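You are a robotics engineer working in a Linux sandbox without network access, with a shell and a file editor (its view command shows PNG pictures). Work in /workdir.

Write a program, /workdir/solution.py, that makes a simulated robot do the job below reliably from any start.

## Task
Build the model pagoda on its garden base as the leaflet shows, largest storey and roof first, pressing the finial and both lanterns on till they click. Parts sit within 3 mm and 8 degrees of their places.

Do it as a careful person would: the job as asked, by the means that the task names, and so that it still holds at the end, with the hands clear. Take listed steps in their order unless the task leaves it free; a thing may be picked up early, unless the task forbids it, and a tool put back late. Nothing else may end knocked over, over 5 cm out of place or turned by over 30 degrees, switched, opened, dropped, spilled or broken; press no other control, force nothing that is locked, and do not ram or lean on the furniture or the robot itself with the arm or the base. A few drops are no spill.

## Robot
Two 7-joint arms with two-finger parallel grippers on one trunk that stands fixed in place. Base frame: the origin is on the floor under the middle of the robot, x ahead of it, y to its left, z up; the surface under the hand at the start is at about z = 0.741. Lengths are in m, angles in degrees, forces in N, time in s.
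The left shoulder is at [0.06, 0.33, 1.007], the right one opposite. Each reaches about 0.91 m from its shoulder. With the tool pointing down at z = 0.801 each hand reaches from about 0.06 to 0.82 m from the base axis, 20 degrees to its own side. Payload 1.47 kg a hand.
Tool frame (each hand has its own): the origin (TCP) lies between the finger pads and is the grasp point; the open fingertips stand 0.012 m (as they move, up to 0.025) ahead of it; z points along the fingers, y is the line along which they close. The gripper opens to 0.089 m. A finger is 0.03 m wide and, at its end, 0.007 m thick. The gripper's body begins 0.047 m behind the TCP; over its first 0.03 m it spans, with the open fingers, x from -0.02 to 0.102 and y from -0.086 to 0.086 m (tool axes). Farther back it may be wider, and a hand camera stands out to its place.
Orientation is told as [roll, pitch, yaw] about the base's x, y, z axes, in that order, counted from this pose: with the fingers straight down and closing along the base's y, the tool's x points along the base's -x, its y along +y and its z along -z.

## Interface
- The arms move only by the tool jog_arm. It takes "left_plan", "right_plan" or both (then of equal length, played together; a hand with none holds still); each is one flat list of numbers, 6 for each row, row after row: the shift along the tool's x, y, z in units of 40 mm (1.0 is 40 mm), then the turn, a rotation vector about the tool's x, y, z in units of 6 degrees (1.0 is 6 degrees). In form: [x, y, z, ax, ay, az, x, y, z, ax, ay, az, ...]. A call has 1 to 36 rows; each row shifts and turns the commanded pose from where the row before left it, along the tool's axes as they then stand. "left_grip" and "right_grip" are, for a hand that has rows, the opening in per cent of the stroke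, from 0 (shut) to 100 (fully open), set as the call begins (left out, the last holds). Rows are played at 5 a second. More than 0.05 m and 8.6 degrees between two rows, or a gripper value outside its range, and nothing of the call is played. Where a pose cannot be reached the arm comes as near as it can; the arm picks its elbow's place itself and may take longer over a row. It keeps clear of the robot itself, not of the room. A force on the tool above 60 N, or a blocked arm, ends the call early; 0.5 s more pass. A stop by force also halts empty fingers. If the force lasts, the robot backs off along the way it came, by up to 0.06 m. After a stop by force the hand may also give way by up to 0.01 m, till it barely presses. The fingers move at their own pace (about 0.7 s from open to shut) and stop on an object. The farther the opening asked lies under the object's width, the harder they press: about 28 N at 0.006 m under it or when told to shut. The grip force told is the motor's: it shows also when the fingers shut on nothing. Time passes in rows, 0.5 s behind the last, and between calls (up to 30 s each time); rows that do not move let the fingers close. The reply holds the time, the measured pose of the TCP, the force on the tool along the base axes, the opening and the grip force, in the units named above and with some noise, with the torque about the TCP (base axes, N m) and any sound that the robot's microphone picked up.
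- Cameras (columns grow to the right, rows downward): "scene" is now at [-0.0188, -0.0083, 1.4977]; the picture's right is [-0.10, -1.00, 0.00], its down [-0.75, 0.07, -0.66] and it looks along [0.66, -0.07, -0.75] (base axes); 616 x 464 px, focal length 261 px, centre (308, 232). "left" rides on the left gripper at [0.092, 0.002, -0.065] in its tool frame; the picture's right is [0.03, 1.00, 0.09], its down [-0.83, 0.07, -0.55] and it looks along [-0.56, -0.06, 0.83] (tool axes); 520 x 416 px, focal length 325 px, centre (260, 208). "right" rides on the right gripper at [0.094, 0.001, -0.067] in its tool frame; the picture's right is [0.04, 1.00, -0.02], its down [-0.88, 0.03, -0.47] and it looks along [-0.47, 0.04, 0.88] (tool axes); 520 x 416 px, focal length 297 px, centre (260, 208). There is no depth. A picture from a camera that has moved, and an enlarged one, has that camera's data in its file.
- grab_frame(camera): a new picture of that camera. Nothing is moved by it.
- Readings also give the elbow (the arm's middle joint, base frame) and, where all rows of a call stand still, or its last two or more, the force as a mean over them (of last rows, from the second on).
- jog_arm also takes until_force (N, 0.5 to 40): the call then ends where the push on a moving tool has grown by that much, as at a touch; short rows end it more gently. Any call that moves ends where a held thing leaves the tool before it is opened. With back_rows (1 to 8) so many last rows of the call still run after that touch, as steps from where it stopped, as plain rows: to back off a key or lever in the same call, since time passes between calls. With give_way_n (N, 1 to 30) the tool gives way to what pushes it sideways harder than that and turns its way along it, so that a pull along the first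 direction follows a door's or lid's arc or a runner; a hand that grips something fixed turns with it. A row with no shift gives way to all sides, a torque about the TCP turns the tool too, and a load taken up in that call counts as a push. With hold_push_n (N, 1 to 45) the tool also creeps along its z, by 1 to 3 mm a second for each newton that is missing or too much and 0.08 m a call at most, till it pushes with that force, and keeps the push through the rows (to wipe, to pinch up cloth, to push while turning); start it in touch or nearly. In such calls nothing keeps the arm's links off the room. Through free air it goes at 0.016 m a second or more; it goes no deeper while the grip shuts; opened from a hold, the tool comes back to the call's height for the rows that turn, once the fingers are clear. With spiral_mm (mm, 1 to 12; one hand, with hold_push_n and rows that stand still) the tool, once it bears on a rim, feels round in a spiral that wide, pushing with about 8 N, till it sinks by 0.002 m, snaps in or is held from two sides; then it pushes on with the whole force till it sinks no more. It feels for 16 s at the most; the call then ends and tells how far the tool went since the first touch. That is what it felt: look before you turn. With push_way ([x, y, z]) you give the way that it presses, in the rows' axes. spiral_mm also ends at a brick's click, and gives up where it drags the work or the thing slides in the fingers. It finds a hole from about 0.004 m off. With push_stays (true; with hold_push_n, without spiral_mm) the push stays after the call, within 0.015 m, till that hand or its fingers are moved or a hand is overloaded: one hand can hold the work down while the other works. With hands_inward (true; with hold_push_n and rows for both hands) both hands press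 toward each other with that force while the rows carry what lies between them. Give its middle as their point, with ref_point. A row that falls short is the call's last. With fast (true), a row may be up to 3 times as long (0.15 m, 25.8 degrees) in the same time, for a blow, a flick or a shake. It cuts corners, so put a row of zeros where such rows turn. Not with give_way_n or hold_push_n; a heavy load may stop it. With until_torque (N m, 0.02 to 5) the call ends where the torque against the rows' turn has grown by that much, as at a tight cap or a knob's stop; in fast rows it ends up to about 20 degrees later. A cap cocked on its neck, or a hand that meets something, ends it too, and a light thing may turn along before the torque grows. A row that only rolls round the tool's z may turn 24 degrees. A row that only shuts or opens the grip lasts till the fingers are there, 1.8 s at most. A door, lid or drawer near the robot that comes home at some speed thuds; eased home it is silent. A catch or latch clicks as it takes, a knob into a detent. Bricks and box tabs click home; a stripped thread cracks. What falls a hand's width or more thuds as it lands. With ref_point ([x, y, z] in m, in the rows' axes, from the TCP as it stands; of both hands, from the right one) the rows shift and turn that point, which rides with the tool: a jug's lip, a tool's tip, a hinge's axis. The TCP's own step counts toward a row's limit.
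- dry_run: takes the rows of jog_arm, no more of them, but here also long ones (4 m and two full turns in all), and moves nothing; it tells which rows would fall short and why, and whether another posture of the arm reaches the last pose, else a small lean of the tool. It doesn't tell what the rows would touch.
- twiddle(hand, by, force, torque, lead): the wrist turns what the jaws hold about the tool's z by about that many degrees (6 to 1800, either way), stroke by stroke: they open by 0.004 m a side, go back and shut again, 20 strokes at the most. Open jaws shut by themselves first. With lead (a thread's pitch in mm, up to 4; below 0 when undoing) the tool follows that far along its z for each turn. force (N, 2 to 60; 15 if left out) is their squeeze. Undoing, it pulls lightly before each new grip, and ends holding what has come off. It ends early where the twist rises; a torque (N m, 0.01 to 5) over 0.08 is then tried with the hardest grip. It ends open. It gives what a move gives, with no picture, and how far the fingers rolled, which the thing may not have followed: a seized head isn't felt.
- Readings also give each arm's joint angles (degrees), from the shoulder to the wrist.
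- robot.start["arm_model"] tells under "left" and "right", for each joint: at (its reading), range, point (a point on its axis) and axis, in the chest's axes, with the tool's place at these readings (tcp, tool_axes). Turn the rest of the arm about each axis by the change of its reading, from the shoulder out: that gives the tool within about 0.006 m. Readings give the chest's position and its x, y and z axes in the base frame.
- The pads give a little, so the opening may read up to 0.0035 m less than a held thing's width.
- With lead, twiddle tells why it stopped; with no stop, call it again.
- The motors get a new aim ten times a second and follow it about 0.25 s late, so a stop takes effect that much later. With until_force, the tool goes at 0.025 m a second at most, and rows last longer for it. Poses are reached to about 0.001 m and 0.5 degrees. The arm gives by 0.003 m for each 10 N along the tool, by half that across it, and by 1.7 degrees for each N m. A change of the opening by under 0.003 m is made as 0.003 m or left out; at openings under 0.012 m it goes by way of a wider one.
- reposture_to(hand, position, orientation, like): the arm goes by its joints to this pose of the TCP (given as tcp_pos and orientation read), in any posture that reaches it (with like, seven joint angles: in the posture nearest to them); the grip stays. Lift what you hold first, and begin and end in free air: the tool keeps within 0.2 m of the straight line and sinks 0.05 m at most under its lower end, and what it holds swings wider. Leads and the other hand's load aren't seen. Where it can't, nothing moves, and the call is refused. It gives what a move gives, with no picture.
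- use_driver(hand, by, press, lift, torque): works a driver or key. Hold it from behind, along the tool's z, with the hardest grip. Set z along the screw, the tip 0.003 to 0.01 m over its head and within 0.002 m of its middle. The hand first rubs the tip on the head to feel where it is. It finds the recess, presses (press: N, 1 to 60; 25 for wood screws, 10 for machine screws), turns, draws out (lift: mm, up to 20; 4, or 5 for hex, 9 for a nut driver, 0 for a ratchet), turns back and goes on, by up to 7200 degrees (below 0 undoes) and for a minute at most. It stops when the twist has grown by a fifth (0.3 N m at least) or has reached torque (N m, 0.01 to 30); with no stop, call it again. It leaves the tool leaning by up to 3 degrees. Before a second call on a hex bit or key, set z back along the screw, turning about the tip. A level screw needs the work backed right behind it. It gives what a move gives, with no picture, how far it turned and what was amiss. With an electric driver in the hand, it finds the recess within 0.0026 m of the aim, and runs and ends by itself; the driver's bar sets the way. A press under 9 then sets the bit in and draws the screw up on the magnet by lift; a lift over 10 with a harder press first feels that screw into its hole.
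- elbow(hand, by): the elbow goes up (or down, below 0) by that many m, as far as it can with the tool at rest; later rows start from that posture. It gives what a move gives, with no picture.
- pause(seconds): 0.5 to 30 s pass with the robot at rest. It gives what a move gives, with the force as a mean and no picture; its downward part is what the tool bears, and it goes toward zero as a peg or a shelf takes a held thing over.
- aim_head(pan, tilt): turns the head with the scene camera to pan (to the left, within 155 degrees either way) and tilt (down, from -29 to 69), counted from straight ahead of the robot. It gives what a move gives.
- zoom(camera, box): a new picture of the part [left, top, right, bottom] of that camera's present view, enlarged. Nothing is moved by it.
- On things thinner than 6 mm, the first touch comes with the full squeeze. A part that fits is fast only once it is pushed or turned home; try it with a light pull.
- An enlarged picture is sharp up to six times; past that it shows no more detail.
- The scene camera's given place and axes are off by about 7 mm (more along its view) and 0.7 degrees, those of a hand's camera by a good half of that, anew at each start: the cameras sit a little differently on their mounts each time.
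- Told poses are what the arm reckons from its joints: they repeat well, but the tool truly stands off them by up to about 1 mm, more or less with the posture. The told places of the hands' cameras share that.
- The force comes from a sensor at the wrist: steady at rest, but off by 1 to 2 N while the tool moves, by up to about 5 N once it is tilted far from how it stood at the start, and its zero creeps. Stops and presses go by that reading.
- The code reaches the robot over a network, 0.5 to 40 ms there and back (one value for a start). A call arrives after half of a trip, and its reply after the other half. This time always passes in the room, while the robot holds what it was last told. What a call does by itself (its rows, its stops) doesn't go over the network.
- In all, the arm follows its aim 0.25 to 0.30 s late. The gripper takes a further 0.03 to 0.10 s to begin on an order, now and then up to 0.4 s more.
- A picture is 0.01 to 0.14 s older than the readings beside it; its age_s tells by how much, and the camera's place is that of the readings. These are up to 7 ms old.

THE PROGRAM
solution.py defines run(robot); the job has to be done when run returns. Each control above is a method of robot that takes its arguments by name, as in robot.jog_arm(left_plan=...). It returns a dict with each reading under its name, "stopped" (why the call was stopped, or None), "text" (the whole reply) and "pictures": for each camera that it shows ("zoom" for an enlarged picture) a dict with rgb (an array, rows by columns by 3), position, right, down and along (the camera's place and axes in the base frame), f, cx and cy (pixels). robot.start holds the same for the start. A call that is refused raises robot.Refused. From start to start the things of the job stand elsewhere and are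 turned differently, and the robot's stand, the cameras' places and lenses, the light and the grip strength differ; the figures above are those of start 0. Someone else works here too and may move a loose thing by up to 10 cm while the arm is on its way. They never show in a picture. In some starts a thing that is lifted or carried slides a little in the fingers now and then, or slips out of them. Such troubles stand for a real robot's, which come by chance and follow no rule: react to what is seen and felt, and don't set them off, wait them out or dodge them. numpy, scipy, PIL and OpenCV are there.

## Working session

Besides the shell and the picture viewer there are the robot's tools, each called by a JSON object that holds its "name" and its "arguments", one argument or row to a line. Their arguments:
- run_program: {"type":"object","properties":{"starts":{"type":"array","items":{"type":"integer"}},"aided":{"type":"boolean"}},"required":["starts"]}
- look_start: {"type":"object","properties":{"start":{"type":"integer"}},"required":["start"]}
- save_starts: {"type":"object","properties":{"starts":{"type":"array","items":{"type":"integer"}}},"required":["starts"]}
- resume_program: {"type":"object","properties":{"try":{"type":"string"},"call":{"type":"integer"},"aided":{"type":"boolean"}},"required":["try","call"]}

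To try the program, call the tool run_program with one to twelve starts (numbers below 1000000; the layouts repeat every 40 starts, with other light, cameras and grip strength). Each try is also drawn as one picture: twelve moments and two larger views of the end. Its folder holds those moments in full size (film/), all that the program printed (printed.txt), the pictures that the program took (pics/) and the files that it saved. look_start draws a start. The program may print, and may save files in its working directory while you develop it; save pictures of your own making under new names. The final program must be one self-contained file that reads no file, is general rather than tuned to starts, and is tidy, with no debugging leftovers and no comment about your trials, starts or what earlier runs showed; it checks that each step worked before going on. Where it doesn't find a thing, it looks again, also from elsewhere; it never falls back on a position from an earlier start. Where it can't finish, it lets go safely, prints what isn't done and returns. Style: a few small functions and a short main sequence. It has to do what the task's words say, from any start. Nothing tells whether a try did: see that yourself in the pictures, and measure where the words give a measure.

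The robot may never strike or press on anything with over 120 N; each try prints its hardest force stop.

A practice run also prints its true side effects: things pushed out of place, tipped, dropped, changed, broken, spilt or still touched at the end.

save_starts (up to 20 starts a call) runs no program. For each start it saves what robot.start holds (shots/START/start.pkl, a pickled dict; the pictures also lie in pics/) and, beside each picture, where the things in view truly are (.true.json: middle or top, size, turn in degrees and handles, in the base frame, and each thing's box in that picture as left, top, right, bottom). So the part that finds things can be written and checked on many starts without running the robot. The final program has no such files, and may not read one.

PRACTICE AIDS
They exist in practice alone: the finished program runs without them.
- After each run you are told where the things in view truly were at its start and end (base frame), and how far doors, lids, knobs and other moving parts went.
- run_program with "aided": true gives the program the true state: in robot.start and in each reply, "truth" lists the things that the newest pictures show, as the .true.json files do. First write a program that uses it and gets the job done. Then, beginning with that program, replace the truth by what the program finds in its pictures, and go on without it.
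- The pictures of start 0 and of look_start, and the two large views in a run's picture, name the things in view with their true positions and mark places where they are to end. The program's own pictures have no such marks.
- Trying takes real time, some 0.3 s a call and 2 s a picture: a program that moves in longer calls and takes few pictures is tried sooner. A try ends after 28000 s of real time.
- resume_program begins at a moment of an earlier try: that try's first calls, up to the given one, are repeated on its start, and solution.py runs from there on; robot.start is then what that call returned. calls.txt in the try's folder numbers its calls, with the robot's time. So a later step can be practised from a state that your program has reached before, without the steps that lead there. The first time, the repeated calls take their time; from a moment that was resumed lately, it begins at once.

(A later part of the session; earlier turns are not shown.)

```bash
cd /workdir && cat src/g_survey.py src/h_look.py
```

```text
# ---------------------------------------------------------------- finding the parts

ABSENT, FAINT, SURE = 0.2, 0.26, 0.42      # scores of a match


def on_mat(mat, points, margin=5 * MM):
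    return (np.abs(apply(inverse(mat.pose), points))[..., :2] < mat.mesh.high[:2] - margin).all(-1)


def step_under(base, points):
    """How high the garden base's ground or plinth stands under each point."""
    within = [(np.abs(apply(np.linalg.inv(base.pose @ step), points))[:, :2] < 1).all(1) for step in base.boxes[:2]]
    return (np.transpose(within) * 2 * base.boxes[:2, 2, 3]).max(1, keepdims=True)


def under(rig, thing):
    return np.r_[thing.centre()[:2], rig.mat.pose[2, 3]]


def blanked(rig, view, part):
    """The view with all known things but this part blacked out."""
    view = copy.copy(view)
    view.rgb = view.rgb.copy()
    for thing in rig.standing():
        if thing is not part:
            cv2.fillConvexPoly(view.rgb, cv2.convexHull(np.int32(view.project(thing.points()).clip(-9999, 9999))), 0)
    return view


def hint(rig, part, views, tried):
    """The spot over which the part's colour stands out most, leaving out what is known or was tried."""
    total, seen, step = 0, 0, 2 * MM
    for view in views:
        rgb, points = plan_view(blanked(rig, view, part), rig.base.pose @ shift(z=4 * MM), (-0.205, 0.1), (-0.64, 0.64), step)
        shown, tints = rgb.any(2), hues(view, rgb)[..., :2]
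        desk = np.median(np.r_[tints[5:22][shown[5:22]], [(0.25, -0.27)]], 0)
        unlike_desk = 1 - np.exp(-((tints - desk) ** 2).sum(2) / 0.2 ** 2)
        total, seen = total + likeness(view, rgb, [part.shape.colour])[..., 0] * unlike_desk * shown, seen + shown
    spread = 0.3 * min(part.radius, 0.05) / step
    near, along = (cv2.GaussianBlur(total / (seen + 0.5), (0, 0), k * spread, sigmaY=spread) for k in (1, 5))
    contrast = (near - 0.9 * along) * (1.2 + on_mat(rig.mat, points, -5 * MM))
    for spot in tried:
        contrast[np.linalg.norm((points - spot)[..., :2], axis=2) < 0.8 * part.radius] = 0
    return points.reshape(-1, 3)[contrast.argmax()] - UP * 4 * MM


def resting(part, spot, yaw, rest):
    """The pose of a part that rests with its centre over a spot."""
    pose = turn("z", yaw) @ rest @ frame(-part.middle)
    return frame(spot - UP * apply(pose, part.mesh.points)[:, 2].min()) @ pose


def unlike_yaws(part, rest, step):
    """Turns about the vertical, in such steps, at each of which a resting part looks different."""
    return np.arange(0, 360 if rest[2, 2] < 1 else 1 if part.shape.period == ROUND else part.shape.period, step)


def settle(rig, part, views, spreads=(3, 3, 3, 6, 6, 6), without=(), pivot=None):
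    """Fits a part to the views and tells how well they bear it out."""
    others = [thing for thing in rig.things if thing not in without]
    pivot = frame(part.centre()) if pivot is None else pivot
    return certainty(part, fit([(part, pivot, spreads)], views, others), others)


def guess(rig, part, views, spot, without=()):
    """The score and the pose at which the views best show a part resting near a spot."""
    size = min(part.radius / 22, 3 * MM)
    others, flat = [thing for thing in rig.things if thing not in without], ball(0.85 * part.radius, size)
    offsets = np.concatenate([flat + UP * step_under(rig.base, spot + flat)]
                             + [flat[~on_mat(rig.mat, spot + flat)] - UP * drop * MM for drop in (3.5, 7)])
    rough, fine = [], []
    for rest in part.shape.rests:
        for _, yaws in itertools.groupby(unlike_yaws(part, rest, 200 * size / part.radius), lambda yaw: yaw // 90):
            rough.append(match(part, views, [resting(part, spot, yaw, rest) for yaw in yaws], offsets, size, others))
    rivals = [part.at(pose) for score, pose in rough if score > 0.8 * max(rough, key=first)[0]]
    rivals += [part.at(rival.pose @ shift(z=SHAFT * part.mm) @ turn("x", 180))
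               for rival in rivals if part.long and rival.pose[2, 2] < 0.5]
    for rival in rivals:
        spreads = (3, 3, 0.5, 0.2, 0.2, 6) if on_mat(rig.mat, rival.centre()) else (3, 3, 2, 5, 5, 6)
        fine.append((settle(rig, rival, views, spreads, without), rival.pose))
    return max(fine, key=first)


def guess_askew(rig, part, views, pose, without=()):
    """The score and the pose at which the views best show a part lying at any slant and height near a pose."""
    found, others = part.at(pose), [thing for thing in rig.things if thing not in without]
    for sway, size in ((15, part.radius / 16), (6, part.radius / 30)):
        poses = [about(found, twist(np.radians([0, 0, 0, *turns]))) for turns in ball(2.3 * sway, sway, 2 * sway)]
        offsets = ball(0.6 * sway * size, size, 0.6 * sway * size)
        found.pose = match(found, views, poses, offsets, min(size, 4 * MM), others)[1]
    return 0.9 * settle(rig, found, views, without=without), found.pose


def guess_tumbled(rig, part, views, pose, without=()):
    """The score and the pose at which the views best show a part lying in any attitude near a pose."""
    size, others, rough = part.radius / 14, [thing for thing in rig.things if thing not in without], []
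    centre = apply(pose, part.middle) + 2 * size * UP
    for tilt in range(10, 180, 20):
        headings = np.linspace(0, 360, int(18 * np.sin(np.radians(tilt))) + 1, endpoint=False)
        poses = [frame(centre) @ turn("z", heading) @ turn("y", tilt) @ turn("z", spin) @ frame(-part.middle)
                 for heading in headings for spin in unlike_yaws(part, np.eye(4), 18)]
        rough.append(match(part, views, poses, ball(8.5 * size, size, 5.5 * size), min(size, 4 * MM), others))
    seeds = [pose] + [seed for _, seed in sorted(rough, key=first)[-2:]]
    return max((guess_askew(rig, part, views, seed, without) for seed in seeds), key=first)


def shaft_gauge(part, views):
    """A function that tells, for pairs of ends, how clearly the views show both edges of the pillar between them."""
    tables = [np.float16(cv2.dilate(edge_strengths(view.tones), np.ones((3, 3)))) for view in views]

    def clarity(ends):
        points, axes, total, count = np.linspace(ends[:, 0], ends[:, 1], 10, axis=1), unit(np.diff(ends, axis=1)), 0.0, 4
        for view, table in zip(views, tables):
            run = view.project(points + axes * MM) - view.project(points)
            way = np.round(np.arctan2(run[..., 0], -run[..., 1]) / np.pi * WAYS).astype(int) % WAYS
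            aside = unit(np.cross(axes, points - view.pose[:3, 3])) * part.mesh.high[0]
            pixels = np.round(view.project([points + aside, points - aside])).astype(int)
            inside, (u, v) = view.inside(pixels).all(0), np.moveaxis(pixels.clip(0, view.size - 1), -1, 0)
            total, count = total + (np.sqrt(table[v, u, way].prod(0, float)) * inside).sum(1), count + inside.sum(1)
        return total / count

    return clarity


def guess_upright_pillar(rig, part, views):
    """The score and the pose at which the views best show the pillar standing up."""
    feet = rig.holder.pose[:3, 3] + ball(0.14, 1.5 * MM)
    foot = feet[shaft_gauge(part, views)(feet[:, None] + np.outer((40, 190), UP) * part.mm).argmax()]
    found = part.at(frame(foot - UP * 7 * MM * (not on_mat(rig.mat, foot, 0))))
    return settle(rig, found, views, (2, 2, 1, 0.5, 0.5, 1)), found.pose


def streak_table(rig, view, part):
    """Per pixel: the hues, the likeness to brass and to wood, and whether no known thing is seen there."""
    rgb = cv2.GaussianBlur(view.rgb, (0, 0), 1.2)
    return np.dstack([hues(view, rgb), likeness(view, rgb, ["gold", "wood"]), blanked(rig, view, part).rgb.any(2)])


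def streakiness(probes, wooden):
    """How clearly two probes on a streak of wood or brass stand out from two on its flanks, by hue or by lightness."""
    inner, outer = np.split(probes, 2)
    steps = (np.maximum((inner - outer)[..., :3], np.float32([-9, -9, 0])) ** 2).sum(-1).min(0)
    return np.sqrt(np.where(wooden, inner[..., 4].min(0), inner[..., 3].max(0))) * steps / (steps + 0.12 ** 2)


def wooden_bars(view, table):
    """Rays through both ends of the longest wooden streaks in a view."""
    table, marks = table[::2, ::2], 0
    for degrees, half in itertools.product(range(0, 180, 20), (4.5, 7)):
        steps = np.round(np.outer((-0.35, 0.35, -1, 1), turn("z", degrees)[:2, 0]) * half).astype(int)
        marks = np.maximum(marks, streakiness(np.array([np.roll(table, step, (0, 1)) for step in steps]), True))
    lines = cv2.HoughLinesP(np.uint8(cv2.blur(marks, (3, 3)) * table[..., 5] > 0.3), 1, 0.01, 25, minLineLength=30, maxLineGap=15)
    MARK(marks, lines)
    ends = 2 * np.reshape([] if lines is None else lines, (-1, 2, 2))
    return view.rays(ends[np.argsort(np.linalg.norm(ends[:, 0] - ends[:, 1], axis=1))[-16:]])


def rods(rig, views, tables):
    """Pairs of ends over the desk: where the bars of two views meet, or where one would lie flat."""
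    bars = [(view.pose[:3, 3], rays) for view, table in zip(views, tables) for rays in wooden_bars(view, table)]
    planes = [(rig.mat.pose[:3, 3] + UP * height * MM, UP) for height in (-2, 5, 18)]
    planes += [(eye, np.cross(*rays)) for eye, rays in bars]
    ends = np.reshape([eye + rays * ((spot - eye) @ normal / (rays @ normal + 1e-12))[:, None]
                       for eye, rays in bars for spot, normal in planes], (-1, 2, 3))
    near = (np.abs(ends[..., 2] - rig.mat.pose[2, 3] - 0.13) < 0.14) & on_mat(rig.mat, ends, -0.25)
    return ends[near.all(1) & (np.abs(np.linalg.norm(ends[:, 0] - ends[:, 1], axis=1) - 0.16) < 0.13)]


def steadiness(rig, ends):
    """How likely a rod is to rest with its ends there: it touches the mat or the desk, and mostly lies flat."""
    points, slope = np.linspace(ends[:, 0], ends[:, 1], 5, axis=1), np.abs(unit(ends[:, 1] - ends[:, 0])[:, 2])
    heights = (points[..., 2] - rig.mat.pose[2, 3]) / MM - 4.8 * (1 - slope[:, None] ** 2)
    low, high = ((heights + 7 * ~on_mat(rig.mat, points, margin)).min(1) for margin in (5 * MM, -MM))
    return np.interp(low, (-25, -1), (0, 1)) * np.interp(high, (0, 22, 60), (1, 0.85, 0)) * (1 - 0.1 * slope / (slope + 0.08))


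def streak_gauge(part, views, tables):
    """A function that tells, for pairs of foot and tip, how clearly the views show the pillar between them."""
    shares = np.linspace(0.015, 0.985, 24)
    wooden = shares * part.mesh.high[2] < SHAFT * part.mm
    offsets = np.where(wooden, np.c_[[-2, 2, -5.8, 5.8]], np.c_[[-1, 1, -3.8, 3.8]])[:, None, :, None] * part.mm

    def clarity(ends):
        points, total, count = ends[:, :1] + np.diff(ends, axis=1) * shares[:, None], 0.05, 0.3
        for view, table in zip(views, tables):
            pixels = view.project(points + offsets * unit(np.cross(np.diff(ends, axis=1), points - view.pose[:3, 3])))
            u, v = np.moveaxis(np.round(pixels).clip(0, view.size - 1).astype(int), -1, 0)
            shown = view.inside(pixels).all(0) * table[v, u, 5].min(0)
            total, count = total + shown * streakiness(table[v, u], wooden), count + shown
        return 0.6 * (total / count).mean(1)

    return clarity


def best_streak(rig, part, clarity, ends):
    """The score and the pose of the likeliest pillar that lies either way along the line through these ends."""
    reach = np.c_[[-0.5, 0.5]] * part.mesh.high[2]
    good = ends.mean(0) + (np.linspace(-0.14, 0.14, 41)[:, None, None] + reach) * unit(ends[1] - ends[0])
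    good = np.r_[good, good[:, ::-1]]
    for spread in (5, 4, 3, 3, 2, 2, 1.5, 1, 0.7, 0.4):
        tried = (good + RANDOM.normal(size=(2500 // len(good), *good.shape)) * spread * MM).reshape(-1, 2, 3)
        tried = np.r_[good, tried.mean(1, keepdims=True) + unit(np.diff(tried, axis=1)) * reach]
        scores = clarity(tried) * steadiness(rig, tried)
        good = tried[np.argsort(-scores)[:25]]
    return scores.max(), frame(good[0, 0]) @ pointing(good[0, 1] - good[0, 0])


def guess_fallen_pillar(rig, part, views):
    """Scores and poses at which the views may show the pillar lying or leaning: where it was taken to be, or anywhere."""
    tables = [streak_table(rig, view, part) for view in views]
    clarity, ends = streak_gauge(part, views, tables), rods(rig, views, tables)
    worths = clarity(ends) * (0.5 + steadiness(rig, ends)) * np.linalg.norm(ends[:, 0] - ends[:, 1], axis=1).clip(0, 0.2) ** 0.3
    if part.pose is not None:
        yield best_streak(rig, part, clarity, np.array([part.pose[:3, 3], part.top()]))
    for _ in range(6):
        if worths.max(initial=0) > 0:
            score, pose = best_streak(rig, part, clarity, ends[worths.argmax()])
            for a, b in (ends[worths.argmax()], apply(pose, [0 * UP, UP])):
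                worths[np.linalg.norm(np.cross(ends - a, unit(b - a)), axis=2).max(1) < 12 * MM] = 0
            yield score, pose


def plausibility(rig, part, pose):
    """Less than 1 if a part at this pose would have its core within the desk, the leaflet or the model's lower parts."""
    lower = [thing for thing in rig.built if thing not in (part, places(rig)[part].support) and not thing.long]
    solid = [thing.pose @ thing.boxes for thing in (rig.mat, rig.leaflet, rig.holder, rig.base, *lower)]
    solid += [rig.desk.pose @ rig.desk.boxes[:2]] + [[thing.pose @ box(12, 12, 20)] for thing in lower if thing.shape.hole]
    core = frame(part.at(pose).centre()) @ box(0.2 * part.radius / MM, 0.2 * part.radius / MM, 0.5)
    return np.interp(clearances(core[None, None], np.concatenate(solid)).min() / MM, (-7, 0), (0.3, 1))


def weighed(rig, part, score, pose):
    """A find; it counts less far from the mat, on the garden base, or where a close look has shown no such part."""
    centre = apply(pose, part.middle)
    doubted = any(old.shape.colour == part.shape.colour and old.radius == part.radius
                  and np.linalg.norm(old.centre() - centre) < 25 * MM for old in rig.doubted)
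    likely = on_mat(rig.mat, centre, -0.07) and not step_under(rig.base, [centre]).any()
    weight = 1 if part.long else plausibility(rig, part, pose) * (1 if likely else 0.8)
    return score * weight * (0.75 if doubted else 1), pose, part


def allot(finds, known, least=FAINT):
    """Gives each part its likeliest pose, without putting two things in one place; tells the scores."""
    scores = {}
    for score, pose, part in sorted(finds, key=first, reverse=True):
        if part not in scores:
            part.pose = None
            if score > least and all(np.linalg.norm(apply(pose, part.middle) - other.centre())
                                     > 0.35 * (part.radius + other.radius) for other in (*scores, *known)):
                part.pose, scores[part] = pose, score
    return scores


def faint_traces(part, finds):
    """The poses of a part's finds, the likeliest first: one for each spot, and none where another part surely is."""
    taken = [apply(pose, other.middle) for score, pose, other in finds if score > SURE]
    for _, pose, _ in sorted((find for find in finds if find[2] is part), key=first, reverse=True):
        if all(np.linalg.norm(apply(pose, part.middle) - centre) > 0.6 * part.radius for centre in taken):
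            taken.append(apply(pose, part.middle))
            yield pose


def search(rig, wanted, views, earlier):
    """Looks for parts of one colour in the views: where they were last and where the colour shows. After earlier searches
    in vain, it also looks for tumbled parts, for small ones all over the garden base and for large ones leaning on the
    tower; and in the end even a faint find is worth a closer look."""
    known, finds, tried = [part for part in rig.parts if part.pose is not None], [], []

    def unsure():
        scores = allot(finds, known)
        return [part for part in wanted if scores.get(part, 0) <= SURE]

    def look_at(spot):
        tried.append(spot)
        finds.extend(weighed(rig, part, *guess(rig, part, views, spot, wanted)) for part in wanted)
        DBG('  seek', spot * 1000, *[(f[2].name, f[1]) for f in [max(finds[-len(wanted):], key=first)]], [f[0] for f in finds[-len(wanted):]])

    for part in wanted:
        if part in rig.last_seen and unsure():
            look_at(under(rig, rig.last_seen[part]))
    for _ in range(len(wanted) + 6):
        if unsure():
            look_at(hint(rig, wanted[-1], views, tried))
    if earlier:
        by_tower = [rig.base.pose @ turn("z", degrees) @ shift(0.07, 0, 0.02) for degrees in range(0, 360, 45)]
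        for part in unsure():
            for pose in [*faint_traces(part, finds)][:3] + by_tower * bool(part.shape.hole and rig.built):
                if part in unsure():
                    finds.append(weighed(rig, part, *guess_tumbled(rig, part, views, pose, wanted)))
                    DBG('  tumbled', part.name, *finds[-1][:2])
        for x, y in itertools.product(range(-92, 60, 24), range(-60, 61, 24)):
            if any(part.radius < 0.045 for part in unsure()):
                look_at(apply(rig.base.pose, np.array([x, y, 0]) * MM))
    allot(finds, known, FAINT if earlier < 2 else ABSENT)


def search_pillar(rig, part, views, earlier):
    """Looks for the pillar standing up, and after an earlier search in vain also lying or leaning."""
    finds = [guess_upright_pillar(rig, part, views)]
    if earlier and finds[0][0] < SURE:
        finds += guess_fallen_pillar(rig, part, views)
    DBG('  pillar', [find[0] for find in finds], [weighed(rig, part, *find)[0] for find in finds])
    allot([weighed(rig, part, *find) for find in finds], [])


def overview(arm, spots):
    """Views from high above spots of this arm's half of the mat."""
    mat, views = arm.rig.mat, []
    arm.other.retire()
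    for x, y in spots:
        spot = apply(mat.pose, (x, y * arm.side, 0))
        poses = [arm.looking_at(spot, attitude(bearing(mat.pose[:3, 0]), tilt), distance, -5)
                 for distance in (0.38, 0.42, 0.46, 0.5) for tilt in (40, 50)]
        for pose in arm.within_reach(poses)[:1]:
            arm.travel(pose)
            arm.grip(OPEN)
            views.append(arm.camera.doubled())
    return views


def survey(rig, needed):
    """Looks for the needed part and for newly missing ones, and again from elsewhere while any stays missing."""
    views = []
    for earlier, spots in enumerate((((0, 0.17), (0, 0.37)), ((-0.08, 0.07), (-0.07, 0.28)), ((0.04, 0.24), (0.02, 0.5)))):
        if missing := [part for part in rig.parts if part.pose is None and (part is needed or part not in rig.unfound)]:
            views += [view for arm in rig.arms for view in overview(arm, spots)]
            for kind in (("slate", False), ("orange", False), ("stone", False), ("gold", True), ("gold", False)):
                wanted = [part for part in missing if (part.shape.colour, part.long) == kind]
                if wanted and wanted[0].long:
                    search_pillar(rig, wanted[0], views, earlier)
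                elif wanted:
                    search(rig, wanted, views, earlier)
            SNAP('survey', views[-4:], rig.parts, rig)
            DBG('survey', [part.name for part in missing], 'missing', [part.name for part in missing if part.pose is None])
    rig.unfound = [part for part in rig.parts if part.pose is None]
    if needed.pose is None:
        raise Trouble(f"the {needed.name} is not to be found")
# ---------------------------------------------------------------- looking closely

def vantage(arm, points, subjects, across=(), keep_off=()):
    """Takes the hand to where its camera sees the points clearly: from above, or across other lines of sight."""
    centre = (points.min(0) + points.max(0)) / 2
    poses = [arm.looking_at(centre, attitude(arm.outward(centre) + heading, tilt) @ turn("z", roll), distance, -8)
             for distance in (0.17, 0.23, 0.3, 0.4) for heading in range(-60, 61, 30) for tilt in range(0, 101, 20)
             for roll in (0, -60, 60)]
    screens = box_faces(np.concatenate([arm.other.boxes()] + [thing.pose @ thing.boxes for thing in arm.rig.standing()
                                                              if thing not in subjects]))

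    def worth(pose):
        eye = pose @ arm.mount
        sight, seen = centre - eye[:3, 3], apply(inverse(eye), points[::1 + len(points) // 60])
        clear = first_hit(apply(inverse(eye), screens), seen / seen[:, 2:])[0] > seen[:, 2] - 8 * MM
        clear &= (np.abs(seen[:, :2]) < 0.6 * seen[:, 2:]).all(1)
        slant = min([min(np.sin(np.radians(angle(sight, line))), 0.94) for line in across] or [-unit(sight)[2] ** 3])
        return (clear.mean() + 0.02) * slant / (np.linalg.norm(sight) + 0.25 + 0.0006 * apart(pose, arm.pose)[1])

    best = sorted(((worth(pose), pose) for pose in arm.within_reach(poses, keep_off)), key=first)[-20:]
    for _, pose in sorted(best, key=lambda one: -one[0] * (0.15 + max(arm.headroom(one[1]), -10 * MM)))[:8]:
        with contextlib.suppress(Trouble):
            return arm.travel(pose)
    raise Trouble(f"the {arm.hand} camera cannot get a view of the {subjects[0].name}")


def share_in_view(rig, thing, view):
    points = thing.points()
    return (view.inside(view.project(points)) & seen_from(view, points, covers_of(view, thing, rig.things), 5 * MM)).mean()


def presence(rig, part, camera, whole):
    """How well a camera's present view bears a part out at its place; in doubt, an enlarged one decides."""
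    (focus, radius), spreads = part.handle(), (2, 2, 1, 1, 1, 4)
    score = settle(rig, part.at(part.pose), [whole], spreads) * (radius > 12 * whole.pixel_size(focus))
    if score < FAINT:
        view = camera.close_up(whole, focus, radius + 10 * MM)
        score = max(score, settle(rig, part.at(part.pose), [view], spreads))
        SNAP('presence', [view], [part], rig)
    DBG('  presence', camera.name, part.name, score) if score < FAINT or camera is rig.head else 0
    return score


def check_neighbours(rig, part, camera, whole):
    """Forgets the place of any loose part near this one that the view should show there but does not."""
    for other in rig.loose():
        near = other is not part and np.linalg.norm((other.centre() - part.centre())[:2]) < 0.17
        if near and share_in_view(rig, other, whole) > 0.8 and presence(rig, other, camera, whole) < ABSENT:
            DBG('gone', other.name)
            rig.forget(other)


def track(rig, part, views, pivot, spreads):
    """Fits a part that may have slid or swung a little about a pivot's y; tells how well the views bear it out."""
    size, sway = min(part.radius / 25, 1.2 * MM), min(4, 0.25 / part.radius)
    poses = [pivot @ turn("y", k * sway) @ inverse(pivot) @ part.pose for k in sorted(range(-5, 6), key=abs)]
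    offsets = ball(12 * size, size, spreads[1] * MM)[:, (0, 2, 1)] @ pivot[:3, :3].T
    rival = part.at(match(part, views, poses, offsets, size, rig.things)[1])
    scores = [settle(rig, thing, views, spreads, pivot=pivot) for thing in (part, rival)]
    if scores[1] > scores[0] + 0.04:
        DBG('  jumped', scores)
        part.pose = rival.pose
    return max(scores)


def nearer_arm(rig, part):
    return min(rig.arms, key=lambda arm: np.linalg.norm(arm.home[:3, 3] - part.centre()))


def likeliest(rig, part, views):
    """The score and the pose at which close views best show a part: resting, or else askew, or else tumbled."""
    def best():
        return max(((score * plausibility(rig, part, pose), pose) for score, pose in finds), key=first)

    rivals = [part.at(part.pose), part.at(guess(rig, part, views, under(rig, part))[1])]
    finds = [(settle(rig, rival, views), rival.pose) for rival in rivals]
    if best()[0] < SURE:
        finds += [guess_askew(rig, part, views, pose) for _, pose in finds]
    if best()[0] < SURE:
        finds.append(guess_tumbled(rig, part, views, part.pose))
        DBG('  askew', finds)
    return best()


def make_room(rig, part):
    """Notes that the leaflet or the desk's other things stand farther off than was allowed for, if a part lies there."""
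    x, y, z = apply(inverse(rig.leaflet.pose @ LEAFLET_LEAN), part.points()).T
    if x.min() < 0:
        depth = x[(np.abs(y) < rig.leaflet.mesh.high[1] - 10 * MM) & (z > 0)].max(initial=0)
        rig.leaflet.pose = rig.leaflet.pose @ shift(min(depth, 8 * MM))
    rig.desk.boxes, ways = np.array(rig.desk.shape.boxes), np.array([(1, 0, 0), (0, 1, 0), (0, -1, 0)])
    for room in rig.desk.boxes[2:]:
        offsets, half = apply(inverse(rig.desk.pose), part.points()) - room[:3, 3], room.diagonal()[:3]
        depths = (offsets @ ways.T + np.abs(ways) @ half)[(np.abs(offsets) < half).all(1)].max(0, initial=0)
        room[:3, 3] += ways[depths.argmin()] * depths.min()


def inspect(rig, part):
    """Finds just how a loose part lies, from two close views."""
    arm, supposed, (focus, radius) = nearer_arm(rig, part), part.at(part.pose), part.handle()
    arm.other.retire()
    wholes, views, lengthwise = [], [], [part.pose[:3, 2]] * int(part.long)
    for _ in range(2):
        across = [focus - views[0].pose[:3, 3], *lengthwise] if views else [] if part.fallen() else lengthwise
        vantage(arm, part.points()[np.linalg.norm(part.points() - focus, axis=1) < radius + MM], [part], across)
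        wholes.append(arm.camera.whole())
        views.append(arm.camera.doubled() if part.fallen() else arm.camera.close_up(wholes[-1], focus, radius + 15 * MM))
        if len(views) == 1:
            check_neighbours(rig, part, arm.camera, wholes[0])
    if part.fallen():
        score, part.pose = max(guess_fallen_pillar(rig, part, views), key=first)
        DBG('  streak', part.pose, part.top() * 1000)
        settle(rig, part, views, (1, 1, 0.5, 0.2, 0.2, 0.5))
    elif part.long:
        score = track(rig, part, views + wholes, frame(focus), (2, 2, 3, 1, 1, 1))
    else:
        score, part.pose = likeliest(rig, part, views)
    if part.shape.period == ROUND:
        part.pose = frame(part.pose[:3, 3]) @ pointing(part.pose[:3, 2])
    DBG('inspect', part.name, score, part.pose, part.top() * 1000 if part.long else '')
    SNAP('inspect', views, [part], rig)
    if score < FAINT:
        part.pose = supposed.pose
        rig.forget(part)
        rig.doubted.append(supposed)
    else:
        make_room(rig, part)
```

```bash
cd /workdir && cat src/i_plan.py dev/m_main.py mk.py; ls dev; ls runs | tail -30
```

```text
# ---------------------------------------------------------------- where parts go and how to hold them

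HOVER = 25 * MM
PARTING = 60 * MM         # between the hands, before and after one hands a part to the other
AWKWARD, HARD = 6, 8      # costs of a move


@dataclass
class Place:
    """Where a part is to go."""
    support: Thing
    offset: np.ndarray      # the part's pose in the support's frame
    entry: float = 0.0      # how far above that it first meets anything
    guide: Thing = None     # what it meets there, if not the support
    clicks: bool = False
    drop: float = 0.0       # how far above its seat it is let go
    slant: float = 0.0      # how much its way down leans toward the front
    gap: float = 5 * MM     # how far above the entry it is lined up, so as to be well seen

    def pose(self, height=0.0):
        pose = level(self.support.pose) @ shift(-self.slant * max(0, height - self.entry), 0, height) @ self.offset
        if self.guide:
            pose[:2, 3] += (self.guide.top() - pose[:3, 3])[:2] * np.clip(height / self.entry, 0, 1)
        return pose


def places(rig):
    """The place of each part in the model."""
    base, mm = rig.base, rig.base.mm
    left, right, steps, *tower, pole, cap, spire, tip = rig.parts
    return {left: Place(base, shift(-81.5 * mm, 48 * mm, 13.44 * mm), 5.8 * mm, clicks=True, drop=1.5 * mm),
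            right: Place(base, shift(-81.5 * mm, -48 * mm, 13.44 * mm), 5.8 * mm, clicks=True, drop=1.5 * mm),
            steps: Place(base, shift(-47.3 * mm, 0, 9.1 * mm), 3.6 * mm, drop=1 * mm, slant=0.16, gap=HOVER),
            **{part: Place(below, shift(z=below.shape.seat * mm), below.shape.entry * mm)
               for below, part in zip([base] + tower, tower)},
            pole: Place(base, shift(z=13.44 * mm), 209 * mm, tower[-2], drop=2 * mm, gap=HOVER),
            cap: Place(tower[-1], shift(z=tower[-1].shape.seat * mm), 58.5 * mm, pole, drop=7.5 * mm),
            spire: Place(cap, shift(z=cap.shape.seat * mm), 47 * mm, pole, drop=2.5 * mm),
            tip: Place(spire, shift(z=(spire.shape.seat + 2) * mm), 6.6 * mm, pole, clicks=True, drop=2 * mm)}


def shallowness(inset):
    """The cost of a hold that reaches only so far in from the pads' edges: a slight slide would end it."""
    return np.interp(inset / MM, (2, 9), (1, 0))


class Grips:
    """The ways to hold a part: tool poses in its frame, by turn about its axis and by kind of grip."""

    def __init__(self, part):
        self.part, self.turns, kinds = part, np.arange(0, 360, min(part.shape.period, 180)), []
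        for group, (band, pitch) in enumerate(itertools.product(part.shape.bands, range(-140, 141, 10))):
            width, length, low, high = np.array(band[:4]) * part.mm
            spots = np.stack(np.meshgrid(np.linspace(-0.47, 0.47, 15) * length, 0,
                                         np.linspace(-0.47, 0.47, 15) * (high - low)), -1).reshape(-1, 3)
            side, _, ahead = apply(inverse(attitude(0, pitch)), spots).T
            middle = (band[4:] or [np.eye(4)])[0] @ shift(z=(low + high) / 2)
            pads = max(1, max(length, 12 * MM) * (high - low) / (30 * 12 * MM ** 2))
            for aside, depth in itertools.product(np.arange(-12, 13, 4) * MM, np.r_[-8:0:2, 0:6, 6:19:2] * MM):
                inset = np.minimum(depth - ahead, 15 * MM - np.abs(side - aside))
                cover = np.clip(inset / (3 * MM) - 0.25, 0, 1)
                if cover.max() > 0.5 and cover.mean() * pads > 0.04:
                    weakness = 0.4 / min(cover.mean() * pads, 1) ** 0.8 + abs(cover @ spots[:, 0]) / cover.sum() / 0.01
                    weakness += abs(aside) / 0.05 + ((pitch - 10) / 100) ** 2 + shallowness(inset.max())
                    tool = middle @ attitude(0, pitch) @ shift(aside, 0, depth - fingertips(width))
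                    kinds.append((tool, width, weakness, group))
        hands = np.array([tool @ hand_boxes(width + 4 * MM) for tool, width, _, _ in kinds])
        kinds = itertools.compress(kinds, clearances(hands, part.boxes, MM).min(1) > 0.3 * MM)
        tools, self.widths, self.weakness, groups = map(np.array, zip(*kinds))
        self.tools = np.array([turn("z", degrees) @ tools for degrees in self.turns])
        _, self.leaders, self.groups = np.unique(groups, return_index=True, return_inverse=True)

    def costs(self, rig, pose, rise):
        """How ill each arm, turn and kind of grip suits the part at this pose and up to so far above it."""
        tools, fixed = pose @ self.tools, rig.obstacles([self.part])
        leaders = tools[:, self.leaders].reshape(-1, 4, 4)
        costs = np.array([(arm.effort(leaders, fixed) + arm.effort(shift(z=rise) @ leaders, fixed)) / 2
                          for arm in rig.arms]).reshape(2, len(tools), -1)[..., self.groups]
        turns, kinds = np.nonzero(np.isfinite(costs).any(0))
        costs[:, turns, kinds] += crowding(tools[turns, kinds], self.widths[kinds], 2.5 * MM, fixed)
        return costs


def backed_off(tools, distance):
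    """Tool poses after rising so far, at first with the fingers sliding along what lies between them."""
    slide, tools = unit(UP - tools[..., 2:3, 1] * tools[..., :3, 1]), tools.copy()
    tools[..., :3, 3] += UP * distance + (slide - UP) * min(distance, 15 * MM)
    return tools


def gaps_on_the_way(tools, widths, gap, fixed):
    """How near each obstacle is to the hand on its way down to each pose, with the fingers on a part or opened by a gap."""
    hands = np.array([np.concatenate([hand_boxes(round(width + 2 * more, 4)), hand_boxes(round(width, 4))[:2]])
                      for width, more, _ in np.broadcast(widths, gap, tools[:, 0, 0])]).reshape(-1, 18, 4, 4)
    gaps = np.full((len(tools), len(fixed)), 10 * MM)
    for rise, spare in np.array([(0, 0), (12, 0), (30, 4), (60, 4)]) * MM:
        free = gaps.min(1) > -2 * MM
        moving = backed_off(tools[free], rise)[:, None] @ hands[free]
        gaps[free] = np.minimum(gaps[free], clearances(moving, fixed, 10 * MM + spare) - spare)
    return gaps


def crowding(tools, widths, gap, fixed):
    gaps = gaps_on_the_way(tools, widths, gap, fixed)
    return np.where(gaps.min(1) < 0.3 * MM, np.inf, 1.5 * ((1 - gaps / (10 * MM)) ** 4).sum(1))


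@dataclass
class Move:
    """A part's way from where it lies to a place."""
    cost: float
    part: Thing
    arm: Arm
    tool: np.ndarray            # in the part's frame
    width: float
    place: Place = None
    push: np.ndarray = None     # the way of a shove, which has no place
    onward: "Move" = None       # what the other hand does with the part from that place on


def cheapest(moves):
    return min(moves, key=lambda move: move.cost, default=Move(np.inf, None, None, None, 0))


def best_move(rig, grips, pose, taking, leaving, place):
    """The cheapest grip that serves for both taking a part from a pose and leaving it at a place."""
    turns = grips.turns - grips.turns[:, None]
    unlike = np.where(turns % grips.part.shape.period, np.inf, 0)[..., None]
    moves = []
    for arm, costs in zip(rig.arms, taking[:, :, None] + leaving[:, None] + unlike + grips.weakness):
        take, leave, kind = np.unravel_index(np.argsort(costs, axis=None)[:150], costs.shape)
        ends = np.r_[shift(z=2 * HOVER) @ pose @ grips.tools[take, kind],
                     place.pose(place.entry + HOVER) @ grips.tools[leave, kind]]
        costs = costs[take, leave, kind] + 0.1 * arm.effort(ends, rig.obstacles(rig.parts)).reshape(2, -1).sum(0)
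        k = costs.argmin()
        moves.append(Move(costs[k], grips.part, arm, grips.tools[take[k], kind[k]], grips.widths[kind[k]],
                          replace(place, offset=place.offset @ turn("z", turns[take[k], leave[k]]))))
    return cheapest(moves)


def free_spots(rig, part, shunned=()):
    """Up to three spots of the mat, in its frame, where a part has room to rest."""
    spots = np.stack(np.meshgrid(np.arange(-0.08, 0.081, 0.02), np.arange(-0.34, 0.341, 0.02), 0), -1).reshape(-1, 3)
    posts = np.array([rig.mat.pose @ frame(spot) @ box(1, 1, (5, 100)) for spot in spots])[:, None]
    room = clearances(posts, np.array([*rig.obstacles([rig.desk, rig.mat]), *shunned]), 0.09).min(1)
    room -= np.abs(spots) @ (0.1, 0.03, 0)
    for _ in range(3):
        spot = spots[room.argmax()]
        if room.max() > 0.8 * min(part.radius, 0.075):
            yield spot
        room[np.linalg.norm(spots - spot, axis=1) < 0.08] = -1


def best_hook(rig, part, arm):
    """How an arm can pinch an upturned roof between its hole and its eave, with the fingers' corners."""
    hole, depth, fixed = part.shape.hole * part.mm, 7.3 * part.mm, rig.obstacles([part])
    width = part.mesh.high[1] - hole
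    pinches = np.array([turn("z", side) @ shift(-depth / np.tan(np.radians(2 * pitch)), half * (hole + width / 2), depth)
                        @ turn("y", pitch) @ shift(15 * MM * np.sign(pitch), 0, -fingertips(width))
                        for side in range(0, 360, 90) for half in (-1, 1) for pitch in (-35, 45)])
    tools = part.pose @ pinches
    costs = arm.effort(tools, fixed) + arm.effort(shift(z=2 * HOVER) @ tools, fixed) + crowding(tools, width, 3 * MM, fixed)
    return Move(costs.min() + apart(arm.home, part.pose)[0], part, arm, pinches[costs.argmin()], width)


def best_hand_over(rig, grips, arm, leaving, place):
    """How this arm can lift an upturned roof and pass it to the other one, which leaves it at its place."""
    move, fixed = best_hook(rig, grips.part, arm), rig.obstacles([grips.part])
    leave, kind = np.unravel_index((leaving + grips.weakness).argmin(), leaving.shape)
    meetings = np.array([shift(0.47, 0, rig.mat.pose[2, 3] + 0.3) @ turn("z", yaw * arm.side) @ turn("x", tilt * arm.side)
                         @ turn("z", spin) for yaw in (-60, -30, 0, 30) for tilt in (45, 65, 85) for spin in range(0, 360, 15)])

    def effort(either, tool, away):
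        return sum(either.effort(meetings @ shift(z=z) @ tool, fixed) for z in (0, away))

    costs = effort(arm, move.tool, -PARTING) + [effort(arm.other, tool, PARTING) for tool in grips.tools[:, kind]]
    costs += crowding(meetings @ shift(z=-PARTING) @ move.tool, move.width, 5 * MM, fixed)
    take, k = np.unravel_index(costs.argmin(), costs.shape)
    place = replace(place, offset=place.offset @ turn("z", grips.turns[leave] - grips.turns[take]))
    DBG('  hand over', arm.hand, move.cost, costs.min(), leaving[leave, kind], k)
    return replace(move, cost=move.cost + costs.min() + leaving[leave, kind],
                   place=Place(rig.mat, inverse(rig.mat.pose) @ meetings[k]),
                   onward=Move(0, grips.part, arm.other, grips.tools[take, kind], grips.widths[kind], place))


def plan(rig, part, place):
    """The next move toward getting a part to its place: straight there, by way of the other hand,
    or by way of the mat and a better grip."""
    grips = Grips(part)
    leaving = grips.costs(rig, place.pose(place.drop), place.entry + HOVER)
    if part.shape.hole and part.pose[2, 2] < 0:
        return cheapest(best_hand_over(rig, grips, arm, costs, place) for arm, costs in zip(rig.arms, leaving[::-1]))
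    taking = grips.costs(rig, part.pose, 2 * HOVER)
    moves = [best_move(rig, grips, part.pose, taking, leaving, place)]
    DBG('  plan', part.name, moves[0].cost, (taking + grips.weakness).min((1, 2)), (leaving + grips.weakness).min((1, 2)))
    if moves[0].cost > AWKWARD and np.isfinite(taking).any() and not part.long:
        for spot, rest in itertools.product(free_spots(rig, part), part.shape.rests[:2]):
            for yaw in unlike_yaws(part, rest, 90):
                stop = Place(rig.mat, resting(part, spot, yaw, rest))
                resting_there = grips.costs(rig, stop.pose(), 2 * HOVER)
                moves.append(best_move(rig, grips, part.pose, taking, resting_there, stop))
                moves[-1].cost += best_move(rig, grips, stop.pose(), resting_there, leaving, place).cost
                DBG('  via', stop.pose(), moves[-1].cost)
    return cheapest(moves)


def plan_press(rig, part):
    """How the edges of the fingers, a little apart, can bear on both sides of a part's point."""
    width, fixed = 6.5 * part.mm, rig.obstacles([part])
    ways = list(itertools.product(range(0, 360, 15), (0, 90, -90), (0, 10, -10, 20, -20)))
    tools = np.array([frame(part.top()) @ attitude(heading, tilt + lean)
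                      @ shift(15 * MM * np.sign(tilt), 0, 12 * MM * bool(tilt) - fingertips(width))
                      for heading, tilt, lean in ways])
    costs = [arm.effort(tools, fixed) + arm.effort(shift(z=2 * HOVER) @ tools, fixed) for arm in rig.arms]
    costs += crowding(shift(z=-6 * MM) @ tools, width, 4 * MM, fixed) + np.abs(ways) @ (0, 0.003, 0.05)
    arm, k = np.unravel_index(costs.argmin(), costs.shape)
    DBG('  press plan', arm, ways[k], costs.min())
    if np.isinf(costs.min()):
        raise Trouble(f"there is no room to press the {part.name}")
    return Move(costs.min(), part, rig.arms[arm], inverse(part.pose) @ tools[k], width)
_call=Rig.call
def _counted(self,control,**a):
    _N[1]+=1
    q0=self.readings.get(a.get('hand','')+'_joint angles')
    r=_call(self,control,**a)
    if control=='reposture_to':
        if not _MOVES: _MOVES.append(open('moves.txt','w'))
        print(_N[1],a['hand'],repr([q0,np.round(a['like'],1).tolist(),r[a['hand']+'_joint angles'],r[a['hand']+'_contact_force']]),r['text'][:0],file=_MOVES[0],flush=True)
    s=[(k,r[k]) for k in r if 'sound' in k or 'heard' in k]
    if s or (r.get('stopped') and 'as much as' not in r['stopped']): DBG('   !!',_N[1],control,s,r.get('stopped'))
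    moved=[]; T=r.get('truth') or []
    for t in (T['things'] if isinstance(T,dict) and 'things' in T else T):
        p=np.array(t['centre'],float)*1000; L=_TRUE.setdefault(t['name'],[])
        if any(a.load is not None and np.linalg.norm(a.load.centre()*1000-p)<25 for a in self.arms):
            L[:]=[q for q in L if np.linalg.norm(q-p)>20]; continue
        k=min(range(len(L)),key=lambda k:np.linalg.norm(L[k]-p),default=None)
        if k is None or np.linalg.norm(L[k]-p)>20: L.append(p)
        elif np.abs(L[k]-p).max()>1.5: moved.append('%s %s'%(t['name'],np.round(p-L[k]))); L[k]=p
    if moved: DBG('   ~~',_N[1],control,*moved[:4],len(moved))
    return r
_TRUE={}; _MOVES=[]
Rig.call=_counted
class _Stop(Exception): pass
_mount=mount
def mount(rig,part,mishaps):
    k=rig.parts.index(part)
    if not mishaps: SAVE('state%02d'%k,STATE(rig)); DBG('=====',k,part.name,'call',_N[1],'t',rig.readings['t'])
    if k>=UPTO: raise _Stop
    return _mount(rig,part,mishaps)
def VERDICT(rig):
    T=rig.call('grab_frame',camera='scene').get('truth') or []; SAVE('endtruth',T)
    poses=[p.pose for p in rig.parts]; out={}
    for p,pl in places(rig).items():
        p.pose=replace(pl,guide=None).pose(); key=p.name.replace('left ','').replace('right ','').rstrip(' 12345')
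        for t in T:
            if key in t['name'] and np.linalg.norm(t['centre']-p.centre())<0.015:
                out[rig.parts.index(p)]=np.r_[(t['centre']-p.centre())*1000,t.get('tilt',0),0 if p.shape.period==ROUND else wrap(t['yaw']-bearing(rig.base.pose[:3,0]),90)]
    for p,q in zip(rig.parts,poses): p.pose=q
    if out:
        A=np.array(list(out.values())); d=np.median(A,0)*(1,1,1,0,1); A-=d
        DBG('VERDICT',d,'worst',np.abs(A).max(0),'unseen',[k for k in range(17) if k not in out and k not in (5,7,9,11,13)])
def run(robot):
    import traceback
    _OUT[0]=open('dbg.txt','w'); SNAPPING[0]=True; rig=None
    try:
        if RESUME and robot.start.get('t',1)>0: rig=RESTORE(robot,min(map(_pickle.loads,RESUME),key=lambda S:sum(np.abs(np.subtract(S['readings'][k],robot.start[k])).sum() for k in ('left_joint angles','right_joint angles','t') if k in robot.start)))
        else: rig=Rig(robot); twice_if_needed(get_ready,rig); twice_if_needed(survey,rig,rig.parts[0]); SAVE('state_first',STATE(rig)); clear_site(rig)
        build(rig)
    except _Stop: pass
    except Exception: DBG(traceback.format_exc()[-900:] if not isinstance(__import__('sys').exc_info()[1],Trouble) else 'ENDED %s'%__import__('sys').exc_info()[1])
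    for arm in rig.arms:
        with contextlib.suppress(Trouble): arm.retire()
    try: SAVE('state_end',STATE(rig)); VERDICT(rig)
    except Exception: DBG(traceback.format_exc()[-500:])
    rig.call('aim_head',pan=150,tilt=0); DBG('done',rig.readings['t'],'calls',_N[1],'built',len(rig.built))
import sys,pickle
from build import source
upto=int(sys.argv[1]) if len(sys.argv)>1 else 99
res=[pickle.dumps(d.get('state',d)) for f in sys.argv[2:] for d in [pickle.load(open(f,'rb'))]]
import os
s=source(False,['m_main']+os.environ.get('X','').split())+'\nUPTO=%d\nRESUME=%r\n'%(upto,res); compile(s,'s','exec'); open('/workdir/solution.py','w').write(s)
for f,r in zip(sys.argv[2:],res): print(f,'call',pickle.loads(r)['calls'])
all7.sh
c1.py
dbg.py
e1.py
e2.py
e3.py
e4.py
env.py
f1.py
f2.py
f3.py
f4.py
f5.py
fin.py
fin2.py
fin3.py
h1.py
h2.py
h3.py
h4.py
h5.py
h6.py
h7.py
h8.py
hard.py
k1.py
l1.py
l2.py
l3.py
l4.py
late.py
lib.py
m_exp.py
m_main.py
m_shapes.py
m_survey.py
mv.py
mv2.py
p1.py
p2.py
p3.py
p4.py
p5.py
p6.py
p7.py
p8.py
pcases.py
r2.py
refine.py
s2.sh
shape.py
show.py
sim.py
slides.py
slips.py
t1.py
t10.py
t11.py
t2.py
t3.py
t4.py
t46.py
t47.py
t5.py
t58.py
t6.py
t63.py
t7.py
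t7b.py
t8.py
t9.py
u1.py
u10.py
u11.py
u12.py
u2.py
u3.py
u4.py
u5.py
u6.py
u7.py
u8.py
u9.py
v1.py
w1.py
w2.py
w3.py
w4.py
w5.py
why.py
why2.py
why3.py
x1.py
x2.py
x3.py
x4.py
xlib.py
y1.py
y10.py
y2.py
y3.py
y4.py
y5.py
y6.py
y7.py
y8.py
y9.py
z1.py
z2.py
z3.py
047_start94
049_start51
050_start140
050_start141
050_start142
050_start143
050_start144
050_start145
050_start146
050_start147
050_start148
050_start149
050_start150
050_start151
051_start152
051_start153
051_start154
051_start155
051_start156
051_start157
051_start158
051_start159
051_start160
051_start161
051_start162
051_start163
052_start156
052_start158
052_start161
052_start162
```

```bash
cd /workdir && cat dev/p7.py; echo ------; cat dev/dbg.py; echo ------; cat dev/u12.py; echo -----; cat dev/u3.py; echo ----; cat ed.py; ls runs/052_start158; tail -3 runs/052_start158/calls.txt; sed -n 1,60p src/a_geometry.py
```

```text
_DROPS={(.686,.101):(13,.5),(.646,.095):(6,.85),(.688,.039):(13,.8),(.672,-.003):(10,.7),(.64,-.038):(12,.9),(.684,.116):(9,.8),(.609,-.162):(13,.3),(.639,-.106):(14,.8),(.674,-.046):(15,.7),(.638,.056):(16,.7),(.633,.027):(11,.9),(.645,.056):(8,.6)}
_travel=Arm.travel; _DROPPED=[]
def _dropping(self,goal,detours=3):
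    rig=self.rig
    if self.load and not _DROPPED:
        k,u=_DROPS[min(_DROPS,key=lambda p:np.linalg.norm(rig.base.pose[:2,3]-p))]
        if self.load is rig.parts[k] and np.linalg.norm((goal@self.hold-rig.base.pose)[:2,3])<.02:
            mid=goal.copy(); mid[:2,3]+=(1-u)*(self.pose-goal)[:2,3]; _DROPPED.append(1)
            with contextlib.suppress(Trouble): _travel(self,mid)
            w=self.width; DBG('TROUBLE forced drop',self.load.pose); self.grip(w+14*MM); self.grip(max(0,w-7*MM))
            raise Trouble('dropped')
    return _travel(self,goal,detours)
Arm.travel=_dropping
------
import time as _time, pickle as _pickle, os as _os
def _fmt(a):
    if isinstance(a,np.ndarray) and a.shape==(4,4):
        return '<%.1f %.1f %.1f y%.1f t%.1f>'%(*(a[:3,3]*1000),bearing(a[:3,0]),angle(a[:3,2],UP))
    if isinstance(a,(float,np.floating)): return '%.3f'%a
    if isinstance(a,(list,tuple,np.ndarray)):
        if isinstance(a,np.ndarray) and a.ndim==0: return '%.4f'%a
        return '['+' '.join(('%.2f'%v if isinstance(v,(float,np.floating)) else _fmt(v)) for v in a)+']'
    return str(a)
_T0=_time.time()
_OUT=[None]
def DBG(*a): print('%4d'%(_time.time()-_T0),*[_fmt(v) for v in a],file=_OUT[0],flush=True)
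def PACK(v): return dict(jpg=cv2.imencode('.png',v.rgb)[1],pose=v.pose,f=v.f,centre=v.centre,white=v.white,covers=v.covers)
def UNPACK(d): return View(cv2.imdecode(d['jpg'],1),d['pose'],d['f'],d['centre'],d['white'],d['covers'])
def SAVE(n,o): _pickle.dump(o,open(n+'.pkl','wb'))
LASTMARK=[None]
def MARK(*a): LASTMARK[0]=a

_N=[0,0]
def OVERLAY(view,things,others,k=1,count=500,col=(0,255,255)):
    img=cv2.resize(view.rgb,None,fx=k,fy=k,interpolation=cv2.INTER_CUBIC)
    for t in things:
        if t.pose is None: continue
        p,_=outline(view,t,covers_of(view,t,others),count)
        for u,v in (view.project(apply(t.pose,p))+.5)*k-.5: img[int(round(v)),int(round(u))]=col
    return img
def STATE(rig):
    return dict(calls=_N[1],snaps=_N[0],readings={k:v for k,v in rig.readings.items() if k not in('pictures','truth')},first={c.name:{**c.first,'rgb':np.shape(c.first['rgb'])} for c in [rig.head]+[a.camera for a in rig.arms]},
      cams=[(c.correction,c.green,c.grey_by_green) for c in [rig.head]+[a.camera for a in rig.arms]],arms=[(a.mount,a.aim) for a in rig.arms],scale=rig.base.mm/MM,poses=[t.pose for t in rig.things],built=[rig.parts.index(p) for p in rig.built])
def RESTORE(robot,S):
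    class R: start={**S['readings'],'pictures':{n:{**p,'rgb':np.zeros(p['rgb'],np.uint8)} for n,p in S['first'].items()}}
    rig=Rig(R); rig.robot=robot; _N[:]=S['snaps'],S['calls']
    for c,v in zip([rig.head]+[a.camera for a in rig.arms],S['cams']): c.correction,c.green,c.grey_by_green=v
    for a,v in zip(rig.arms,S['arms']): a.mount,a.aim=v
    furnish(rig,S['poses'][3],S['scale'])
    for t,p in zip(rig.things,S['poses']): t.pose=p
    rig.built=[rig.parts[k] for k in S['built']]
    return rig
SNAPPING=[False]
def SNAP(name,views,things,rig):
    if not SNAPPING[0]: return
    _N[0]+=1; n='s%03d_%s_%s'%(_N[0],name,things[-1].name.replace(' ',''))
    cv2.imwrite(n+'.jpg',np.hstack([OVERLAY(v,things,rig.things) for v in views])[...,::-1],[1,96])
    SAVE(n,dict(state=STATE(rig),views=[dict(PACK(v),jpg=cv2.imencode('.jpg',v.rgb,[1,97])[1]) for v in views]))
------
from pcases import *
from lib import _fmt
E={0:((112.3,72.4,-2.6),(91.3,-180,-2.6)),8:((96.8,-241.6,-2.4),(79.1,28.2,-2.4)),9:((89.2,-110.1,-2.4),(101.4,149.1,-2.4)),1:((35.9,-406.9,41.2),(37,-672.8,-3)),5:((24.7,-68.6,4.7),(77.7,-325.5,4.7)),7:((50.6,-113.4,1),(24.5,-26.5,238))}
for k in map(int,sys.argv[1:]):
    rig,V=case(k); P=rig.parts[13]; a,b=apply(rig.base.pose,np.array(E[k])*MM); P.pose=frame(a)@pointing(b-a); make_room(rig,P); B=inverse(rig.base.pose)
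    DBG(NAMES[k],'centre',P.centre()*1000,'lane',(B@rig.leaflet.pose)[0,3]*1000-74*P.mm/MM)
    m=plan_rescue(rig,P,1); DBG('   ->',m.cost,m.arm.hand,m.width*1000,six(turn('y',-90)@m.tool),B@P.pose@m.tool,m.push)
-----
from late import *
rig=late(161,12); run='051_start161'; L,R=rig.arms; roof=rig.parts[12]
rig.forget(roof); views=[]
for n in (891,898,907,914):
    for a in rig.arms: set_arm(a,a.home)
    views.append(at_picture(rig,run,n).doubled())
search(rig,[roof],views,False); DBG(roof.pose)
s,p=guess(rig,roof,views,np.array([.558,.515,rig.mat.pose[2,3]]),[roof]); DBG(s,p,plausibility(rig,roof,p),inverse(rig.base.pose)@p)
----
def sub(f,a,b,n=1):
    p='/workdir/src/'+f+'.py' if '/' not in f else f
    s=open(p).read(); assert s.count(a)>=1,('missing',a[:70]); assert n==0 or s.count(a)==n,('many',s.count(a),a[:70]); open(p,'w').write(s.replace(a,b))
def between(f,a,b,new):
    p='/workdir/src/'+f+'.py' if '/' not in f else f
    s=open(p).read(); i=s.index(a); j=s.index(b,i+1) if b else len(s); open(p,'w').write(s[:i]+new+s[j:])
calls.txt
dbg.txt
endtruth.pkl
film
film.png
late.pkl
moves.txt
pics
printed.txt
s001_survey_finial.jpg
s001_survey_finial.pkl
solution.py
state00.pkl
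state_end.pkl
state_first.pkl
124 188.7 s reposture_to
125 188.7 s grab_frame
126 191.5 s aim_head
"""Builds the model pagoda on its garden base.

The kit's parts are found by matching models of their shapes to the pictures. One hand carries each part to its place
while the other looks on; every step is checked by sight, by the grip's width, by touch or by the click.
The main sequence is run(), at the end of the file.
"""
import contextlib
import copy
import functools
import heapq
import itertools
from dataclasses import dataclass, replace

import cv2
import numpy as np
from scipy.spatial.transform import Rotation

MM = 0.001
UP = np.array([0.0, 0.0, 1.0])
HANDS = ("left", "right")
OPEN = 0.089
RANDOM = np.random.default_rng(0)


class Trouble(Exception):
    """A step did not work."""


# ---------------------------------------------------------------- poses (4 x 4 matrices)

def first(items):
    return items[0]


def unit(v):
    v = np.asarray(v, float)
    return v / np.maximum(np.linalg.norm(v, axis=-1, keepdims=True), 1e-12)


def frame(position=(0, 0, 0), axes=np.eye(3)):
    pose = np.eye(4)
    pose[:3, :3], pose[:3, 3] = axes, position
    return pose


def shift(x=0.0, y=0.0, z=0.0):
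    return frame((x, y, z))


def turn(axis, degrees):
    i, j = {"x": (1, 2), "y": (2, 0), "z": (0, 1)}[axis]
    pose, angle = np.eye(4), np.radians(degrees)
    pose[i, i] = pose[j, j] = np.cos(angle)
    pose[j, i], pose[i, j] = np.sin(angle), -np.sin(angle)
    return pose


def twist(v):
    """The pose given by a shift and a rotation vector."""
    return frame(v[:3], Rotation.from_rotvec(v[3:6]).as_matrix())
```

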